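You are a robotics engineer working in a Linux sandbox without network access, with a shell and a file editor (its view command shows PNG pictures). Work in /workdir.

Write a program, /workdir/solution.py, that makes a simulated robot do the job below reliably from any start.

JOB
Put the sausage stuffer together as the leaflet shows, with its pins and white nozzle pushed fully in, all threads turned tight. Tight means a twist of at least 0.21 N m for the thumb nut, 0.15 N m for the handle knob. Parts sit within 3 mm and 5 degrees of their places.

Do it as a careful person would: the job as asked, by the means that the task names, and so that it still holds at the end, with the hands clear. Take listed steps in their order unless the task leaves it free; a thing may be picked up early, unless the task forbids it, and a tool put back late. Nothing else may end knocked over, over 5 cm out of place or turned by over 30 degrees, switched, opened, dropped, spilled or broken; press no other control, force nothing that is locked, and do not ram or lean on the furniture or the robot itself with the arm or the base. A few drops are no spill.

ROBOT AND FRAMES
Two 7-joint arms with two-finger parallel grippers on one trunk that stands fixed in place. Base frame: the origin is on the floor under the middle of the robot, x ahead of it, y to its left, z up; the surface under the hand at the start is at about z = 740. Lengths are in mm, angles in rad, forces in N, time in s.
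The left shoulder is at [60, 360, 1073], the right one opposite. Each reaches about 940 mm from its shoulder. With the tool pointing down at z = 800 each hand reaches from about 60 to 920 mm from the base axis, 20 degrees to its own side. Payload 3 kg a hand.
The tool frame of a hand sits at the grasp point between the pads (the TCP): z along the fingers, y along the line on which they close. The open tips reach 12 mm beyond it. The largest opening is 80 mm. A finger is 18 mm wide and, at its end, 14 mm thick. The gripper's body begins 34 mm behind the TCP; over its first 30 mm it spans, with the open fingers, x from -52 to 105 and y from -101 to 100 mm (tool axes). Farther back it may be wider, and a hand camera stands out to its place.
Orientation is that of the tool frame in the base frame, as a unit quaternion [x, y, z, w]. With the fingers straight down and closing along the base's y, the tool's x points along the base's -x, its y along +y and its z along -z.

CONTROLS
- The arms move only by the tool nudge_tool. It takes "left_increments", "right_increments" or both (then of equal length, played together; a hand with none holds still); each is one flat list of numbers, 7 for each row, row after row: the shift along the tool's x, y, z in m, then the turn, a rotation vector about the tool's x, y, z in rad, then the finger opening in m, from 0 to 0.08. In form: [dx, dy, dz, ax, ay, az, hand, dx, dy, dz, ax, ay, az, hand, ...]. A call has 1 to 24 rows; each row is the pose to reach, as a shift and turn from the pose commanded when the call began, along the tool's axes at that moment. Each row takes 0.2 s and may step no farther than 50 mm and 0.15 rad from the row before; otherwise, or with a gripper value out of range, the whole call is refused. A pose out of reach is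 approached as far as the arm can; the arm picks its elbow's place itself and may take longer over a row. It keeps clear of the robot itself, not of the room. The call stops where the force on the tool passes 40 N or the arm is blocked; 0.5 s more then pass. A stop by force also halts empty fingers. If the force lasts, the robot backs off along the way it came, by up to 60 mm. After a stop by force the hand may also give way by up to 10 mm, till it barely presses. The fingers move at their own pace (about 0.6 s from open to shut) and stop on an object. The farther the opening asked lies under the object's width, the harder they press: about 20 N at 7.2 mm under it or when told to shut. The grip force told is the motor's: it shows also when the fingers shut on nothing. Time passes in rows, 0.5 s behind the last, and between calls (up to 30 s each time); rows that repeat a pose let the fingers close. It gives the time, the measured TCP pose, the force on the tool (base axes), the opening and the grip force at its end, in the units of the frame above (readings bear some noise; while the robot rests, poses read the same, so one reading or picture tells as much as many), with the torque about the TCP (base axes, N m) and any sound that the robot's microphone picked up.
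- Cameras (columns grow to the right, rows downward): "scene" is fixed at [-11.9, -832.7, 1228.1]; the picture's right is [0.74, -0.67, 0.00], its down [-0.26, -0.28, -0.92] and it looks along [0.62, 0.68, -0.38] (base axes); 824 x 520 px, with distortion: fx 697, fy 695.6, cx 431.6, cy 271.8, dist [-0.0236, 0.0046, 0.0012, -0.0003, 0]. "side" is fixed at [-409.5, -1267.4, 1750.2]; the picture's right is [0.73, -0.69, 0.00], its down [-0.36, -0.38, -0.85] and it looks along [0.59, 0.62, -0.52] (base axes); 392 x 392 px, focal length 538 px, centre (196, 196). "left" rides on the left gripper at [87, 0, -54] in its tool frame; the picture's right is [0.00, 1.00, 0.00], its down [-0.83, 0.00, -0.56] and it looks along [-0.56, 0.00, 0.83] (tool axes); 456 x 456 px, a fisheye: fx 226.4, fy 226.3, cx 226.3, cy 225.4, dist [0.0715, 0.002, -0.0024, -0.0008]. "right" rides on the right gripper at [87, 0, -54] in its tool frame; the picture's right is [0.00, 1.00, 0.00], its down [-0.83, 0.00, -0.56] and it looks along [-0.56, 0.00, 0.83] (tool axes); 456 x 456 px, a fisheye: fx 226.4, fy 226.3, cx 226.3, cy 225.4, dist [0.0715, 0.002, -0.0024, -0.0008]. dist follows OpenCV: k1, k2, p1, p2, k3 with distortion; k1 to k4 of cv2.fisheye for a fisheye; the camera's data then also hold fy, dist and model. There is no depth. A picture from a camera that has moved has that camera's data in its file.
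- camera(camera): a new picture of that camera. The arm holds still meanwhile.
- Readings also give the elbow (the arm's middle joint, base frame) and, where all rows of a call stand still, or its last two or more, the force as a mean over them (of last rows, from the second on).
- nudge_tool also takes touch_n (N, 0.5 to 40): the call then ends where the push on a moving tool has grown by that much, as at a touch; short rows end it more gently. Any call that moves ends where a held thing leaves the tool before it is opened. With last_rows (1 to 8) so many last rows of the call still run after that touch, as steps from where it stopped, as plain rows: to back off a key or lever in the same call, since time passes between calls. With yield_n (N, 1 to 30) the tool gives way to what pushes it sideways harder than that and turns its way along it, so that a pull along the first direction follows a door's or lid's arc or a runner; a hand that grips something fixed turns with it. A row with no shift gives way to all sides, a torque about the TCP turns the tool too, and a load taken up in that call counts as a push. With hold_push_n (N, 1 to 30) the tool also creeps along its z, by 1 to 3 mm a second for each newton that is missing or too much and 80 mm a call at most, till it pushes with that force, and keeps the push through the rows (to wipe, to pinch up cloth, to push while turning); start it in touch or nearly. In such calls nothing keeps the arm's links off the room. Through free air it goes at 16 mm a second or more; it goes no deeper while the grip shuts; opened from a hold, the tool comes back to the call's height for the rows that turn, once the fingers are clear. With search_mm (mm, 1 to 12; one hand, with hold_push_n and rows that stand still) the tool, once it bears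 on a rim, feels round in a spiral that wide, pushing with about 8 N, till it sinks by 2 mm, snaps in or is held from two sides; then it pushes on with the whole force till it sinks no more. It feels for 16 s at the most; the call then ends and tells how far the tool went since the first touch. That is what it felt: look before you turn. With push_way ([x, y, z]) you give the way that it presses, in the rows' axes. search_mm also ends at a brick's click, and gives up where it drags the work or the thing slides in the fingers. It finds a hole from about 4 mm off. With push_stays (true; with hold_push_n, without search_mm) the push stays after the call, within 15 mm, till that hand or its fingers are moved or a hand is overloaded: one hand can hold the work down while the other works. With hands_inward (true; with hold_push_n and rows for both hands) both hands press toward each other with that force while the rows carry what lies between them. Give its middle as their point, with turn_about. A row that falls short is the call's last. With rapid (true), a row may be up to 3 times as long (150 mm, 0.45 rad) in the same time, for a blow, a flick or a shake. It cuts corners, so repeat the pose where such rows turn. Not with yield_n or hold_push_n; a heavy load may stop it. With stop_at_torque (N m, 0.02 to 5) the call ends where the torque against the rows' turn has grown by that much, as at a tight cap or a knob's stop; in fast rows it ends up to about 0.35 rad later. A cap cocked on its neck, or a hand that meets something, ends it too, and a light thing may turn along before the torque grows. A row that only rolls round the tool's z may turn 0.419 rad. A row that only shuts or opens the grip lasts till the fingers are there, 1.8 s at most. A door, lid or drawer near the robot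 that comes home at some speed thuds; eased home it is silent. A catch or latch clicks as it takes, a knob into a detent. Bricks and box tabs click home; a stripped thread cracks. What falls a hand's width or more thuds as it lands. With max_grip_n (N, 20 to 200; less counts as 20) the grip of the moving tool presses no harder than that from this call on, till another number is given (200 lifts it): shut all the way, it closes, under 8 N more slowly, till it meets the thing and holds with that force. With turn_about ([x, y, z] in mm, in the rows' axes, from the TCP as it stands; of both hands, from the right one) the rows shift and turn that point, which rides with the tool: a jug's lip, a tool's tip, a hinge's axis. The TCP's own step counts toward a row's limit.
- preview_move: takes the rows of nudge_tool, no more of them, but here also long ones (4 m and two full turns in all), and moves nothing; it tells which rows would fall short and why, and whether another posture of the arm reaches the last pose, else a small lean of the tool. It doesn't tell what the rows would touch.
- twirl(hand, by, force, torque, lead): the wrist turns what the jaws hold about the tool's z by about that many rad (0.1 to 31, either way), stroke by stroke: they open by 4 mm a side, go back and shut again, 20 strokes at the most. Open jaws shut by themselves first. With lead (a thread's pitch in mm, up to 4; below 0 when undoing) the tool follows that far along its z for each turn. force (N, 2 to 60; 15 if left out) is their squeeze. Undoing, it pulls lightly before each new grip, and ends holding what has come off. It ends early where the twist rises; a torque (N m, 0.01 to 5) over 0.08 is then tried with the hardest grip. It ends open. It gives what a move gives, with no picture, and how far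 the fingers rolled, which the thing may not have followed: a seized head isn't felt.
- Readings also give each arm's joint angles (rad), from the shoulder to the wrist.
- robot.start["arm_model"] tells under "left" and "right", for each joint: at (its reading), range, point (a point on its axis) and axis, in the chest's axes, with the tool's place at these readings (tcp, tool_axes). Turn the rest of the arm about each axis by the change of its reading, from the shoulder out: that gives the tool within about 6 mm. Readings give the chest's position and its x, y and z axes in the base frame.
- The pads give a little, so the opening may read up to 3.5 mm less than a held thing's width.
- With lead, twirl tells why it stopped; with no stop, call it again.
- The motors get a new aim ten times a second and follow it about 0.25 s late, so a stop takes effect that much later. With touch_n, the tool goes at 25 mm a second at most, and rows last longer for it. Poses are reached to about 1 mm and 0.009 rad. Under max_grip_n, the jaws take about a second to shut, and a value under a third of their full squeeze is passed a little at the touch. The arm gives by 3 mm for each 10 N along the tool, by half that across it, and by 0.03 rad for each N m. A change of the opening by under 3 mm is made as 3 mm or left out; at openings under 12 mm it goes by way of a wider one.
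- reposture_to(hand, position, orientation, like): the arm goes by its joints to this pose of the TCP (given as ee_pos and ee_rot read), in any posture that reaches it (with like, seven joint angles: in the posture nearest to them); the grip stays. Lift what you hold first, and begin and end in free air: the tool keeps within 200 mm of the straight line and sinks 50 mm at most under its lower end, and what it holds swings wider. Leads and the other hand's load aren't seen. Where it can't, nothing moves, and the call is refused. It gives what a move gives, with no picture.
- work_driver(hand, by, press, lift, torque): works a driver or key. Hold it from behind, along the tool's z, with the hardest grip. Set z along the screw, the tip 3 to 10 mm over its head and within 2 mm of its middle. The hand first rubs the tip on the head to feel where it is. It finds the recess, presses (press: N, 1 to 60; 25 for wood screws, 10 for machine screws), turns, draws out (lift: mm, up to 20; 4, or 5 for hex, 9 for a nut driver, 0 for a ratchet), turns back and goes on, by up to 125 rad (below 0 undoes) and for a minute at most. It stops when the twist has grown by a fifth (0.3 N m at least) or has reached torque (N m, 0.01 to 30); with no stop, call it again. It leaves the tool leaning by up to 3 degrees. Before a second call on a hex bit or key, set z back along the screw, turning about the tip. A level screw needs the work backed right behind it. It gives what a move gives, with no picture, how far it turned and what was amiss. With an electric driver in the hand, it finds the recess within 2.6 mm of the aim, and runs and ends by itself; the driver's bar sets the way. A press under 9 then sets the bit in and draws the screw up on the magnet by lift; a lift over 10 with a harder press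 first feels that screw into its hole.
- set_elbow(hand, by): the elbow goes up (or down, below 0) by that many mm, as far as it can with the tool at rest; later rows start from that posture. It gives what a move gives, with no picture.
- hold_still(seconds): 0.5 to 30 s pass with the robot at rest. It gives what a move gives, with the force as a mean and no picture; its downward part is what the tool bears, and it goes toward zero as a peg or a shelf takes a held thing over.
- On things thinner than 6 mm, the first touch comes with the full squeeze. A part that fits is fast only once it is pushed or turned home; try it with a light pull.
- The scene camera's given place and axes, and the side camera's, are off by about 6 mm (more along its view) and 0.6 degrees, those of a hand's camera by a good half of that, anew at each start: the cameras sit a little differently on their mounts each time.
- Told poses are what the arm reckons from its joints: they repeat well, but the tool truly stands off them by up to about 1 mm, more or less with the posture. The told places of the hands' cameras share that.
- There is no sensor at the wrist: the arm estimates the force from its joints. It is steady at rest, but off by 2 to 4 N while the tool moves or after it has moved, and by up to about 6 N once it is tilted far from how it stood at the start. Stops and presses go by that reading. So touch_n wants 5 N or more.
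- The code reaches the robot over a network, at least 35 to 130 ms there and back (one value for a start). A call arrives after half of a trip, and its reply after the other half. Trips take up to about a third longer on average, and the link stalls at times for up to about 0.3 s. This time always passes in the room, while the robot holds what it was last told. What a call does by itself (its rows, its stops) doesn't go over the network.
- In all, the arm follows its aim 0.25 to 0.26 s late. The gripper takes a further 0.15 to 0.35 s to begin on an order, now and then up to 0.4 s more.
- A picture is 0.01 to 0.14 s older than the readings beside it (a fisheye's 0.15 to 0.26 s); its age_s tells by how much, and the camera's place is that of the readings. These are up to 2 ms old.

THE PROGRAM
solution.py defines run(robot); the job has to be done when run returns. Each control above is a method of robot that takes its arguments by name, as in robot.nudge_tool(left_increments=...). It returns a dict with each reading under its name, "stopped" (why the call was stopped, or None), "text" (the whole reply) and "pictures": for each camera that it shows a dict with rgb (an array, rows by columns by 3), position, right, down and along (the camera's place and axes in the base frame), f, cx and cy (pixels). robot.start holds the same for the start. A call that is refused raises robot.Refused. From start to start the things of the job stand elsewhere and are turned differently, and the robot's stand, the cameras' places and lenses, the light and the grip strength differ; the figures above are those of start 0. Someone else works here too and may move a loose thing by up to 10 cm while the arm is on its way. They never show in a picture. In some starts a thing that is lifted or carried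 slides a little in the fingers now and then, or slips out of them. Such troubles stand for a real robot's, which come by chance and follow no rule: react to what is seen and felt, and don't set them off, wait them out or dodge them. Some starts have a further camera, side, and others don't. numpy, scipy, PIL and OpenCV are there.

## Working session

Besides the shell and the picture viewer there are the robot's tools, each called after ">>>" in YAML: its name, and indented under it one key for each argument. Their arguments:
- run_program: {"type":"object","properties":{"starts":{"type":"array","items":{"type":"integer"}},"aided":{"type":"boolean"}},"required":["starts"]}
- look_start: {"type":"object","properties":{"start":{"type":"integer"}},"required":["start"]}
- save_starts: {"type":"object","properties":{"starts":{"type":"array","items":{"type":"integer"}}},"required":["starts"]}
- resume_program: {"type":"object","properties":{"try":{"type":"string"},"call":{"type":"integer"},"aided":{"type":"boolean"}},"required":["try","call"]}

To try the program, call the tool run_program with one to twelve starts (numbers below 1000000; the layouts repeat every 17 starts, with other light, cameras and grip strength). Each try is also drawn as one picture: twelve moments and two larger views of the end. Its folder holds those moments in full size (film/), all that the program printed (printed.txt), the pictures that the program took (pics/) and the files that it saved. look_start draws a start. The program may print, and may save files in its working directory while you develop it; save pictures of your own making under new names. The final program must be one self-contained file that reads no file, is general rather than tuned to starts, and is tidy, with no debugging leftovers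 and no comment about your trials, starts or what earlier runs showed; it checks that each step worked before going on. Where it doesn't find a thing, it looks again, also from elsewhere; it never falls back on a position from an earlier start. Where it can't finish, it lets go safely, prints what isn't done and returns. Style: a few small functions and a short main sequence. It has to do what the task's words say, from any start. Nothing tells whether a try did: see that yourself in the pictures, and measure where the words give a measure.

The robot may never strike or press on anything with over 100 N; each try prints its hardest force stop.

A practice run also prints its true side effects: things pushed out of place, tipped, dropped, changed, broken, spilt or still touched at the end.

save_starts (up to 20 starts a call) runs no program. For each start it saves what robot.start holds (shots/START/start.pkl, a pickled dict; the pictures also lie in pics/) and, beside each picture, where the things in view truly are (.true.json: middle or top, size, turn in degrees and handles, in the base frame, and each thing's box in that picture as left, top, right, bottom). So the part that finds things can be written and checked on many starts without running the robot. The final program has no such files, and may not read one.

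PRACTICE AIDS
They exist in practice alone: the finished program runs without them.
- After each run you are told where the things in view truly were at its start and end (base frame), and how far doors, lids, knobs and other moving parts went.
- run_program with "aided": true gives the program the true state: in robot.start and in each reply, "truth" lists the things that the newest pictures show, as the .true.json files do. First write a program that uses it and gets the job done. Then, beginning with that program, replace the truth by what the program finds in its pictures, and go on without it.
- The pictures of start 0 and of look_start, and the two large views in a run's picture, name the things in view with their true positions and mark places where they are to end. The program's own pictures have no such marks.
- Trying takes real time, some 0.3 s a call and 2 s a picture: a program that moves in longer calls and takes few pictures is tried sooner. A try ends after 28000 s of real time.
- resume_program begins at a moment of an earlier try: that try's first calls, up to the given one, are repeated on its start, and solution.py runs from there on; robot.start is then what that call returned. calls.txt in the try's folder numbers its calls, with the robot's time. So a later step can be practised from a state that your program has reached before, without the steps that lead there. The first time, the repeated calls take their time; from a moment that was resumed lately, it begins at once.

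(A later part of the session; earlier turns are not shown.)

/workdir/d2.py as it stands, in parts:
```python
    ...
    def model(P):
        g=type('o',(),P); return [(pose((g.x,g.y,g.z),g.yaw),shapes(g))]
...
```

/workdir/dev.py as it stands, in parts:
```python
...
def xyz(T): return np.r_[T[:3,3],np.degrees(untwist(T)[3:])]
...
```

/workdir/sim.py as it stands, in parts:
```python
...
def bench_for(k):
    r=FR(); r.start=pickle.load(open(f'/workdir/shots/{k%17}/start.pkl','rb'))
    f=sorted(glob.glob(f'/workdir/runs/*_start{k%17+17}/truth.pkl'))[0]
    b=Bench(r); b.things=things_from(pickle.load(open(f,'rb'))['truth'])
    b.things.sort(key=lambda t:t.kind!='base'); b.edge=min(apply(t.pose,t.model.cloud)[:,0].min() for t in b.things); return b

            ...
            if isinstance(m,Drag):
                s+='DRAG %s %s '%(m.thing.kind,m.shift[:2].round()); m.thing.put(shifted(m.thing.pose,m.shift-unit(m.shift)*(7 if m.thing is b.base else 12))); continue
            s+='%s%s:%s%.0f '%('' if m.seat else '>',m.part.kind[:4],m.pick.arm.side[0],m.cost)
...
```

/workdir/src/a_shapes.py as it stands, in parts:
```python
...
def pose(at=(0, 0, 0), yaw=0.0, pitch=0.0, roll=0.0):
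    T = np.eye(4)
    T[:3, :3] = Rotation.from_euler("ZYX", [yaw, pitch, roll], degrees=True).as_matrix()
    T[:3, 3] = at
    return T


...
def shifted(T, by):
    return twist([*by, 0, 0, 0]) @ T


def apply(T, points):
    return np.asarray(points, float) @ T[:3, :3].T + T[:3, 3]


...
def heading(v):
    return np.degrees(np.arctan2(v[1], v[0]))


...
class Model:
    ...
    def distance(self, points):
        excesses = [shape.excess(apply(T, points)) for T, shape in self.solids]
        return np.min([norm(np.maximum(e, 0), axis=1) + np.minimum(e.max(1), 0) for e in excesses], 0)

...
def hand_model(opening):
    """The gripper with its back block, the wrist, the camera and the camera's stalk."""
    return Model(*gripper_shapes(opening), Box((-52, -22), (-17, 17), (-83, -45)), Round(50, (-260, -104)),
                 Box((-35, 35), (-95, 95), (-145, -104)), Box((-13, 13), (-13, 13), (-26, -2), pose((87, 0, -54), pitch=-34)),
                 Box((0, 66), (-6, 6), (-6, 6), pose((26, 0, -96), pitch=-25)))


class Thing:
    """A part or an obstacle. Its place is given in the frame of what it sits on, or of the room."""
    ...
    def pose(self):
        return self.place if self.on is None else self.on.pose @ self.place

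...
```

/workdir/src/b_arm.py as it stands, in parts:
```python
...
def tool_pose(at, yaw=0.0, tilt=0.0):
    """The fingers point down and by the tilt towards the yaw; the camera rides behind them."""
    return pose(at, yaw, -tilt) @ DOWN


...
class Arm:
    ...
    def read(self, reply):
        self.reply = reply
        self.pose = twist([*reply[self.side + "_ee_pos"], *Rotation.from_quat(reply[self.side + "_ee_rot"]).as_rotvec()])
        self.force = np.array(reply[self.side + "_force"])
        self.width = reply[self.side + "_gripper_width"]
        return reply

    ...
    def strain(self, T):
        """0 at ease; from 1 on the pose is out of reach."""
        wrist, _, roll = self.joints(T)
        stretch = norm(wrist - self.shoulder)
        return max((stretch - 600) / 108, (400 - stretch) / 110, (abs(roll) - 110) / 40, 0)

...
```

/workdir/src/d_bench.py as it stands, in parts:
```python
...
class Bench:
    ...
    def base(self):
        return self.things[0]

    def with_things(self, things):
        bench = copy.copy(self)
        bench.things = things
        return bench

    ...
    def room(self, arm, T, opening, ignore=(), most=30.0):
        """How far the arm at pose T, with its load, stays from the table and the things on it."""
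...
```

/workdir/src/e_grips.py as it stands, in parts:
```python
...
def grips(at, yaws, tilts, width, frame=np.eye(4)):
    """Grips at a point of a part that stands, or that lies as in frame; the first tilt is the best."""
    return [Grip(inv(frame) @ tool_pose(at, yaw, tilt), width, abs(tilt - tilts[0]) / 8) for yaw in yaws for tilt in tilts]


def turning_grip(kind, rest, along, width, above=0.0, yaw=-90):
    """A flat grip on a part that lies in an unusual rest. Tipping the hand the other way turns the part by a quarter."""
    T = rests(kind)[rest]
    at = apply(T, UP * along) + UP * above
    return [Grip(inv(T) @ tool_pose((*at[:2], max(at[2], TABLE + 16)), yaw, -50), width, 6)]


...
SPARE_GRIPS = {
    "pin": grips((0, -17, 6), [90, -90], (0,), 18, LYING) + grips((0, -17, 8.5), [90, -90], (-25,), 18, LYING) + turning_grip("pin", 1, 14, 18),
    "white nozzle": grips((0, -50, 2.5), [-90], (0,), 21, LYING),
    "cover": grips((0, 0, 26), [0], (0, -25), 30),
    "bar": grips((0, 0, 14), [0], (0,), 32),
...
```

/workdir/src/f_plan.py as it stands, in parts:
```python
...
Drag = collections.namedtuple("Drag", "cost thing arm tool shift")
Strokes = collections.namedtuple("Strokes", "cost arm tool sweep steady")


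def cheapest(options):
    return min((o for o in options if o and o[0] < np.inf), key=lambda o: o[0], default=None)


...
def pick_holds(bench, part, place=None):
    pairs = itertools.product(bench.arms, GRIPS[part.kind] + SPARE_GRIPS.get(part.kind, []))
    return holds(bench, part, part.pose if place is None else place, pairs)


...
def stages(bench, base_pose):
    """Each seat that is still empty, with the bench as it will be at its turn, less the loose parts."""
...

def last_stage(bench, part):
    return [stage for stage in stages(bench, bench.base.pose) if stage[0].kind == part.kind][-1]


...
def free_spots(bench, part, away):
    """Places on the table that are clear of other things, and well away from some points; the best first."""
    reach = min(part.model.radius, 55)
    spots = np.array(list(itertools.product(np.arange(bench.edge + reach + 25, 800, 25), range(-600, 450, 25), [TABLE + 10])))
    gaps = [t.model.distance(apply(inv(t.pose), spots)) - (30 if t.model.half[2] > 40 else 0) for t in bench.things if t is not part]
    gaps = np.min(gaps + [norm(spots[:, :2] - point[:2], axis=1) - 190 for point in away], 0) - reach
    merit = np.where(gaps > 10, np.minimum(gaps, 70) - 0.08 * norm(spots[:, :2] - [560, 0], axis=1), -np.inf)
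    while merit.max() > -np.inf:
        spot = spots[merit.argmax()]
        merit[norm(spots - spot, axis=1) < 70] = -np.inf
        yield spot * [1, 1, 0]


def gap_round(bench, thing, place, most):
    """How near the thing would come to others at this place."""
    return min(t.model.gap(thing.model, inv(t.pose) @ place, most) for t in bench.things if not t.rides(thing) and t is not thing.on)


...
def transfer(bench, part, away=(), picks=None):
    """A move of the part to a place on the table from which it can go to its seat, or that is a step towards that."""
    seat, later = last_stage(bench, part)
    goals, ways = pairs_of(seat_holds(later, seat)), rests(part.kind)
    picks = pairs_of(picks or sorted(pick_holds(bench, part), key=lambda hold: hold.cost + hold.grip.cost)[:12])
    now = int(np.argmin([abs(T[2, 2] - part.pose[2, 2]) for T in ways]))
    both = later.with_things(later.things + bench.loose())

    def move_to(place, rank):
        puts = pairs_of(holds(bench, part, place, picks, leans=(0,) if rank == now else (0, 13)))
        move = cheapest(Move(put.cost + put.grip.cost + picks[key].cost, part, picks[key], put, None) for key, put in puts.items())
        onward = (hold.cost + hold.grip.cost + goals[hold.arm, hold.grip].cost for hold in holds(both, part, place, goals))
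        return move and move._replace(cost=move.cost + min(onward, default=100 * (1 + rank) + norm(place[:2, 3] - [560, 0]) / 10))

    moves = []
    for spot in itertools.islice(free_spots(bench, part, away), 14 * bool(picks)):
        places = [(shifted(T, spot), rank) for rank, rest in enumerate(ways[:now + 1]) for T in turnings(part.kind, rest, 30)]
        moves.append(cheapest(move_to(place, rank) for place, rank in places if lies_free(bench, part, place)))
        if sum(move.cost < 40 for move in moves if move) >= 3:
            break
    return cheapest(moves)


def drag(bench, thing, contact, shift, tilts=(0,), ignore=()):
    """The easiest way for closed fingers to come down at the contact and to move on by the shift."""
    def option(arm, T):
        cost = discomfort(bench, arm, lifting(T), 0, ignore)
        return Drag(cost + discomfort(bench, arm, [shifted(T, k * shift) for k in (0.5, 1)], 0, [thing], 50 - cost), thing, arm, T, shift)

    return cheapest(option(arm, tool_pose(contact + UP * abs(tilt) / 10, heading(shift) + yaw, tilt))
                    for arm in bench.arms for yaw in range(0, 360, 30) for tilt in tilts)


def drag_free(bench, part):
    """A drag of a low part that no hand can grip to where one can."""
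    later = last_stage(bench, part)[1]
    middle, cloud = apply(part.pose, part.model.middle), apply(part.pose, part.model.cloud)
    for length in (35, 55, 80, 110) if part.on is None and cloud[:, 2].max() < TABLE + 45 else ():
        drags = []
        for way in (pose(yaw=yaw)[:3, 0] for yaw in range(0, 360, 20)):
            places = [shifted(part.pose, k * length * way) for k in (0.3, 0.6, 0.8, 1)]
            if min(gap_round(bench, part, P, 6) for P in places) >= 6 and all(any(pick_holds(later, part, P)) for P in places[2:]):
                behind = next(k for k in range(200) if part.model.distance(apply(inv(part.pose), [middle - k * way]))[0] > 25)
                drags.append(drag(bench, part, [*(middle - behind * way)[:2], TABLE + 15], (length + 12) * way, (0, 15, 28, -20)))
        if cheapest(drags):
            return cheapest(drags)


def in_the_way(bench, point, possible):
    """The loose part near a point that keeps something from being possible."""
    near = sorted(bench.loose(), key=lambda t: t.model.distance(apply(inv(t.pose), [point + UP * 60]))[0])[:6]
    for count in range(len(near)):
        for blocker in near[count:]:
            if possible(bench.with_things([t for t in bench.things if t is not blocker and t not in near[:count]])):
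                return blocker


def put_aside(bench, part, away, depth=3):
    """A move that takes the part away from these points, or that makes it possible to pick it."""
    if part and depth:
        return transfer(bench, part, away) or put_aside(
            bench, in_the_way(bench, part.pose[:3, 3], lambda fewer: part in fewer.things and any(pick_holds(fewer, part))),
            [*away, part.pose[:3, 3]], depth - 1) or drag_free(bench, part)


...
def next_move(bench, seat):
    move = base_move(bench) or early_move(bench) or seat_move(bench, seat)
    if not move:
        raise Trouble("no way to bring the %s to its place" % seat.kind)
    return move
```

```bash
cd /workdir; export OMP_NUM_THREADS=1; python - <<'EOF'
import re
p='src/f_plan.py'; s=open(p).read()
s=s.replace('''def last_stage(bench, part):
    return [stage for stage in stages(bench, bench.base.pose) if stage[0].kind == part.kind][-1]
''','''def stage_of(bench, part):
    return next(stage for stage in stages(bench, bench.base.pose) if stage[0].kind == part.kind)
''').replace('last_stage','stage_of')
s=s.replace('''    reach = min(part.model.radius, 55)
''','''    reach = part.model.half.min()
''').replace("np.arange(bench.edge + reach + 25, 800, 25)","np.arange(bench.edge + reach + 20, 800, 25)")
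s=s.replace("merit = np.where(gaps > 10, np.minimum(gaps, 70) - 0.08 * norm(spots[:, :2] - [560, 0], axis=1), -np.inf)","merit = np.where(gaps > 18, np.minimum(gaps, 90) - 0.1 * norm(spots - MIDDLE, axis=1), -np.inf)")
s=s.replace("merit[norm(spots - spot, axis=1) < 70]","merit[norm(spots - spot, axis=1) < 55]")
s=s.replace("default=100 * (1 + rank) + norm(place[:2, 3] - [560, 0]) / 10))","default=100 * (1 + rank) + norm(place[:3, 3] - MIDDLE) / 10))")
s=s.replace("14 * bool(picks)","60 * bool(picks)")
s=s.replace('''Strokes = collections.namedtuple("Strokes", "cost arm tool sweep steady")
''','''Strokes = collections.namedtuple("Strokes", "cost arm tool sweep steady")
MIDDLE = np.array([560, 0, TABLE])
''')
old=s[s.index('def drag_free'):s.index('def in_the_way')]
new='''def drag_free(bench, part, depth):
    """The first of so many drags that take a low part to where a hand can grip it."""
    later, others = stage_of(bench, part)[1], [t for t in bench.things if t is not part]
    middle, is_low = apply(part.pose, part.model.middle), apply(part.pose, part.model.cloud)[:, 2].max() < TABLE + 45

    def option(way, length):
        places = [shifted(part.pose, k * length * way) for k in (0.3, 0.6, 0.8, 1)]
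        if min(gap_round(bench, part, P, 6) for P in places) >= 6 and (depth > 1 or all(any(pick_holds(later, part, P)) for P in places[2:])):
            behind = next(k for k in range(200) if part.model.distance(apply(inv(part.pose), [middle - k * way]))[0] > 25)
            move = drag(bench, part, [*(middle - behind * way)[:2], TABLE + 15], (length + 12) * way, (0, 15, 28, -20))
            moved = Thing(part.kind, places[-1])
            return move and (depth == 1 or drag_free(bench.with_things(others + [moved]), moved, depth - 1)) and move

    for length in (35, 55, 80, 110, 145) if part.on is None and is_low else ():
        move = cheapest(option(pose(part.pose[:3, 3], heading(part.pose[:, 0]) + yaw)[:3, 0], length) for yaw in range(0, 360, 18))
        if move:
            return move


'''
s=s.replace(old,new).replace("pose(part.pose[:3, 3], heading(part.pose[:, 0]) + yaw)","pose(yaw=heading(part.pose[:, 0]) + yaw)")
s=s.replace("depth - 1) or drag_free(bench, part)","depth - 1) or drag_free(bench, part, 1) or drag_free(bench, part, 2)")
open(p,'w').write(s)
p='src/e_grips.py'; s=open(p).read()
s=s.replace('''    "pin": grips((0, -17, 6), [90, -90], (0,), 18, LYING) + grips((0, -17, 8.5), [90, -90], (-25,), 18, LYING) + turning_grip("pin", 1, 14, 18),
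''','''    "pin": grips((0, -17, 6), [90, -90], (0,), 18, LYING) + grips((0, -17, 8.5), [90, -90], (-25,), 18, LYING)
    + grips((0, 0, 7.5), [0, 180], (0, 15), 59, LYING) + turning_grip("pin", 1, 14, 18),
''')
open(p,'w').write(s)
EOF
(timeout 560 python sim.py 1 2 > v/s1.txt &) ; timeout 560 python sim.py 6 5; sleep 1; cat v/s1.txt
```

```text
6 base [713. -76.] -86: >pin:r9 yell:l8 colu:l6 colu:l8 pin:r3 pin:r5 barr:r1 whit:l8 plun:r2 cove:r2 >bar:l10 bar:r6 nut:l2 (l135) nut:r1 (r135) hand:r3 >knob:r4 knob:r1 (r90)  15s
5 base [743. -25.] -96: yell:l8 colu:l3 colu:l7 pin:l4 >pin:r7 pin:r4 barr:r3 >whit:l3 whit:l2 plun:r6 cove:r2 TROUBLE bar no way to bring the bar to its place 43s
1 base [ 676. -140.] -88: >barr:r1 >pin:r6 yell:r5 colu:l2 colu:r7 pin:r3 pin:l7 barr:r0 whit:r4 plun:r2 cove:r2 >bar:r11 bar:r5 nut:r1 (r135) nut:r1 (r135) hand:r2 knob:r2 (r90)  15s
2 base [ 623. -170.] 125: DRAG base [-65.  65.] yell:r0 colu:l3 colu:l0 >pin:l17 pin:r12 >pin:l10 pin:l3 barr:r2 whit:l2 plun:r0 cove:l3 bar:l6 nut:r1 (r90) nut:l1 (l135) hand:r2 knob:r1 (r90)  18s
```

```bash
cd /workdir; export OMP_NUM_THREADS=1; cat > t8.py <<'EOF'
exec(open('sim.py').read().split("if __name__")[0])
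b=bench_for(5); bar=b.all('bar')[0]; print(xyz(bar.pose), xyz(b.all('leaflet')[0].pose))
later=stage_of(b,bar)[1]
for x in (873,860,850,840,830,820,800):
    print(x,[int(any(pick_holds(later,bar,pose((x,y,740),heading(bar.pose[:,0]))))) for y in range(230,480,20)],[round(gap_round(b,bar,pose((x,y,740),heading(bar.pose[:,0])),30)) for y in range(230,480,20)])
for L in(55,80,110,145):
    w=bar.pose[:3,0]*np.sign(bar.pose[1,0]); c=apply(bar.pose,(0,0,15))-w*131
    m=drag(b,bar,c,(L+12)*w,(0,15,28,-20)); print(L,m and (m.cost,m.arm.side))
arm=b.arms[1]
for tilt in(15,28,40):
  for yaw in(0,-15,-30):
    T=tool_pose(c+UP*tilt/10,yaw,tilt); print(tilt,yaw,arm.strain(T),b.room(arm,T,0),[(t.kind,round(t.model.gap(hand_model(0),inv(t.pose)@T,20),1)) for t in b.things if t.model.gap(hand_model(0),inv(t.pose)@T,20)<20])
EOF
python t8.py
```

```text
[873. 230. 740.  -0.  -0. -91.] [1006.   52.  740.    0.    0.  -90.]
873 [0, 0, 0, 0, 0, 0, 0, 0, 0, 0, 0, 0, 0] [22, 22, 23, 23, 23, 24, 24, 24, 30, 30, 30, 30, 30]
860 [0, 0, 0, 0, 0, 0, 0, 0, 0, 0, 0, 0, 0] [29, 29, 29, 28, 28, 30, 30, 30, 30, 30, 30, 30, 30]
850 [0, 0, 0, 0, 0, 0, 0, 0, 0, 0, 0, 0, 0] [19, 19, 19, 18, 18, 22, 28, 30, 30, 30, 30, 30, 30]
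840 [0, 0, 0, 1, 1, 1, 1, 1, 1, 1, 1, 1, 1] [9, 9, 9, 8, 8, 12, 18, 24, 30, 30, 30, 30, 30]
830 [0, 0, 0, 0, 0, 1, 1, 1, 1, 1, 1, 1, 1] [-1, -1, -1, -2, -2, 3, 9, 15, 20, 26, 30, 30, 30]
820 [0, 0, 0, 0, 0, 0, 1, 1, 1, 1, 1, 1, 1] [-7, -8, -8, -9, -9, -7, -1, 5, 11, 17, 23, 28, 30]
800 [0, 0, 0, 0, 0, 0, 1, 1, 1, 1, 1, 1, 1] [-12, -12, -12, -12, -12, -12, -12, -12, -8, -2, 3, 9, 15]
55 None
80 None
110 None
145 None
15 0 1.1936676312699508 4.386341322541986 [('base', np.float64(6.4)), ('bar', np.float64(9.4))]
15 -15 1.174552794311033 4.380397114184817 [('bar', np.float64(9.4))]
15 -30 1.1831819928313465 2.9024023981718585 [('bar', np.float64(8.8)), ('leaflet', np.float64(7.9))]
28 0 0.9445703556113545 -1.9042315295847736 [('base', np.float64(-1.9)), ('bar', np.float64(7.8)), ('yellow nozzle', np.float64(13.9))]
28 -15 0.9169953261354951 2.6993935522265673 [('base', np.float64(16.3)), ('bar', np.float64(7.7)), ('yellow nozzle', np.float64(10.8))]
28 -30 0.929311500793635 2.6993935522265673 [('base', np.float64(9.2)), ('bar', np.float64(7.7)), ('holder', np.float64(17.6)), ('leaflet', np.float64(16.2))]
40 0 0.8098747994342029 -22.503748349604848 [('base', np.float64(-6.6)), ('bar', np.float64(6.2)), ('holder', np.float64(16.4)), ('yellow nozzle', np.float64(6.7))]
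40 -15 0.788125300085469 -22.503748349604848 [('base', np.float64(14.2)), ('bar', np.float64(6.1)), ('yellow nozzle', np.float64(-6.9))]
40 -30 0.7972220284436202 -22.503748349604848 [('base', np.float64(-3.6)), ('bar', np.float64(6.1)), ('holder', np.float64(16.9)), ('yellow nozzle', np.float64(8.7))]
```

```bash
cd /workdir; export OMP_NUM_THREADS=1; sed -i 's/\[middle - k \* way\]))\[0\] > 25)/[middle - k * way]))[0] > 28)/; s/(length + 12) \* way, (0, 15, 28, -20))/(length + 15) * way, (0, 15, 28, -20))/' src/f_plan.py; sed -i 's/else 12)))/else 15)))/' sim.py; (timeout 560 python sim.py 0 3 4 7 8 > v/s1.txt &) ; timeout 560 python sim.py 5; sleep 45; cat v/s1.txt
```

```text
5 base [743. -25.] -96: yell:l8 colu:l3 colu:l7 pin:l4 >pin:r7 pin:r4 barr:r3 >whit:l3 whit:l2 plun:r6 cove:r2 TROUBLE bar no way to bring the bar to its place 44s
0 base [ 640. -150.] -90: >nut:l6 yell:r0 colu:l1 colu:r8 >pin:l5 pin:l3 >barr:r0 >pin:l8 pin:r4 barr:r0 whit:r3 plun:r0 cove:r2 bar:r10 nut:r1 (r135) >nut:l1 nut:r1 (r135) hand:r2 knob:r1 (r90)  21s
3 base [679. -27.] -175: >pin:l12 DRAG base [-37.   0.] yell:l3 colu:l3 colu:l1 pin:l4 pin:l3 barr:r0 whit:l7 plun:r0 cove:r6 bar:l5 nut:r4 (r135) nut:l6 (r90) hand:r2 knob:r2 (l45)  17s
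4 base [553. -18.] -171: yell:r0 colu:l0 colu:l0 pin:l8 >pin:l5 pin:l4 barr:r0 whit:l4 plun:r0 cove:r2 bar:l8 nut:l1 (r90) nut:l1 (r90) hand:r2 knob:r1 (r45)  16s
7 base [736. -75.] 106: >pin:r109 >barr:r4 >nut:r2 DRAG base [-126.  -94.] yell:l2 colu:l10 colu:l1 >pin:l8 pin:r7 >pin:r9 pin:r7 barr:r0 >whit:l5 whit:r3 plun:r2 cove:r4 >bar:l8 bar:r5 nut:r1 (r90) >nut:r6 nut:r1 (l135) hand:r6 knob:r1 (r90)  34s
```

```bash
cd /workdir; export OMP_NUM_THREADS=1; cat v/s1.txt | tail -1; cat > t8.py <<'EOF'
exec(open('sim.py').read().split("if __name__")[0])
b=bench_for(5); bar=b.all('bar')[0]
for seat in SEATS[:3]:
    m=next_move(b,seat); m.part.put(m.put.place,b.base)
    for L in(55,80,110,145):
        w=bar.pose[:3,0]*np.sign(bar.pose[1,0]); c=apply(bar.pose,(0,0,15))-w*135
        m=drag(b,bar,c,(L+15)*w,(0,15,28,-20)); print(L,m and (m.cost,m.arm.side))
    arm=b.arms[1]
    for k in(0,45,90):
        for yaw in(-1,-16,-31):
            T=tool_pose(c+UP*2.8+k*w,yaw,28); print(k,yaw,round(arm.strain(T),2),round(b.room(arm,T,0,[bar]),1),[(t.kind,round(float(t.model.gap(hand_model(0),inv(t.pose)@T,20)),1)) for t in b.things if t.model.gap(hand_model(0),inv(t.pose)@T,20)<20])
    break
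EOF
python t8.py
```

```text
7 base [736. -75.] 106: >pin:r109 >barr:r4 >nut:r2 DRAG base [-126.  -94.] yell:l2 colu:l10 colu:l1 >pin:l8 pin:r7 >pin:r9 pin:r7 barr:r0 >whit:l5 whit:r3 plun:r2 cove:r4 >bar:l8 bar:r5 nut:r1 (r90) >nut:r6 nut:r1 (l135) hand:r6 knob:r1 (r90)  34s
55 None
80 None
110 None
145 None
0 -1 0.95 -1.9 [('base', -1.9), ('bar', 8.0)]
0 -16 0.93 8.9 [('base', 14.2), ('bar', 7.7)]
0 -31 0.94 8.9 [('base', 9.6), ('bar', 7.8), ('holder', 19.5), ('leaflet', 14.9)]
45 -1 0.84 8.9 [('bar', -5.2)]
45 -16 0.82 8.9 [('bar', -5.2), ('holder', 9.1)]
45 -31 0.84 -11.7 [('base', 6.5), ('bar', -5.2), ('holder', -11.7), ('leaflet', 14.2)]
90 -1 0.74 -4.0 [('bar', -5.2), ('holder', -4.0), ('column', -1.1), ('white nozzle', 18.1)]
90 -16 0.73 -13.6 [('bar', -5.2), ('holder', -13.6), ('column', 10.3), ('white nozzle', 18.8)]
90 -31 0.76 -14.5 [('bar', -5.2), ('holder', -14.5), ('column', -7.0), ('leaflet', 14.4)]
```

```bash
cd /workdir; export OMP_NUM_THREADS=1; pkill -f sim.py; cat v/s1.txt | tail -1; sed -i 's/(0, 15, 28, -20))/(0, 15, 28, -16, -28))/; s/for arm in bench.arms for yaw in range(0, 360, 30) for tilt in tilts/for arm in bench.arms for yaw in range(0, 360, 15) for tilt in tilts/' src/f_plan.py;  (timeout 560 python sim.py 8 > v/s1.txt &) ; timeout 560 python sim.py 5; cat v/s1.txt
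```

```text
8 base [ 779. -161.] -88: yell:r9 colu:l10 colu:r10 >plun:r3 pin:r3 pin:r3 barr:r1 whit:r6 plun:r3 cove:r2 >bar:l13 bar:r8 nut:r5 (r135) nut:r2 (r135) hand:r5 knob:r7 (r90)  13s
5 base [743. -25.] -96: yell:l8 colu:l3 colu:l7 pin:l4 >pin:r7 pin:r4 barr:r3 >whit:l3 whit:l2 plun:r6 cove:r2 TROUBLE bar no way to bring the bar to its place 71s
8 base [ 779. -161.] -88: yell:r9 colu:l10 colu:r10 >plun:r3 pin:r3 pin:r3 barr:r1 whit:r6 plun:r3 cove:r2 >bar:l13 bar:r8 nut:r5 (r135) nut:r2 (r135) hand:r5 knob:r7 (r90)  13s
```

```bash
cd /workdir; export OMP_NUM_THREADS=1; cat > t8.py <<'EOF'
exec(open('sim.py').read().split("if __name__")[0])
b=bench_for(5); bar=b.all('bar')[0]
for n,seat in enumerate(SEATS[:3]):
    m=next_move(b,seat); m.part.put(m.put.place,b.base)
    w=bar.pose[:3,0]*np.sign(bar.pose[1,0]); c=apply(bar.pose,(0,0,15))-w*135
    for L in(55,80,110,145):
        m=drag(b,bar,c,(L+15)*w,(0,15,28,-16,-28)); print(L,m and (m.cost,m.arm.side))
    arm=b.arms[1]
    if n==1:
      for tilt in(-16,-28):
       for k in(0,45,90):
        for yaw in(179,164):
            T=tool_pose(c+UP*2.8+k*w,yaw,tilt); print(tilt,k,yaw,round(arm.strain(T),2),round(b.room(arm,T,0,[bar]),1),[(t.kind,round(float(t.model.gap(hand_model(0),inv(t.pose)@T,20)),1)) for t in b.things if t.model.gap(hand_model(0),inv(t.pose)@T,20)<20])
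EOF
python t8.py
```

```text
55 None
80 None
110 None
145 None
55 None
80 None
110 None
145 None
-16 0 179 1.18 -12.7 [('bar', 10.6), ('leaflet', 5.4)]
-16 0 164 1.16 -4.1 [('bar', 10.5), ('leaflet', 5.8)]
-16 45 179 1.06 -0.3 [('bar', -5.8), ('leaflet', 4.7)]
-16 45 164 1.05 0.1 [('bar', -5.8), ('column', 14.6), ('leaflet', 5.1)]
-16 90 179 0.97 -1.0 [('bar', -5.8), ('holder', 17.2), ('leaflet', 4.0)]
-16 90 164 0.96 -0.6 [('bar', -5.8), ('holder', 16.8), ('leaflet', 4.4)]
-28 0 179 0.95 -12.1 [('base', 17.1), ('bar', 8.0), ('column', -12.1)]
-28 0 164 0.93 -2.1 [('base', 17.4), ('bar', 7.7), ('column', -2.1)]
-28 45 179 0.84 8.9 [('bar', -5.2), ('column', 11.1)]
-28 45 164 0.82 1.7 [('bar', -5.2), ('column', 1.7)]
-28 90 179 0.74 3.6 [('bar', -5.2), ('holder', 3.6)]
-28 90 164 0.76 3.1 [('bar', -5.2), ('holder', 3.1)]
55 None
80 None
110 None
145 None
```

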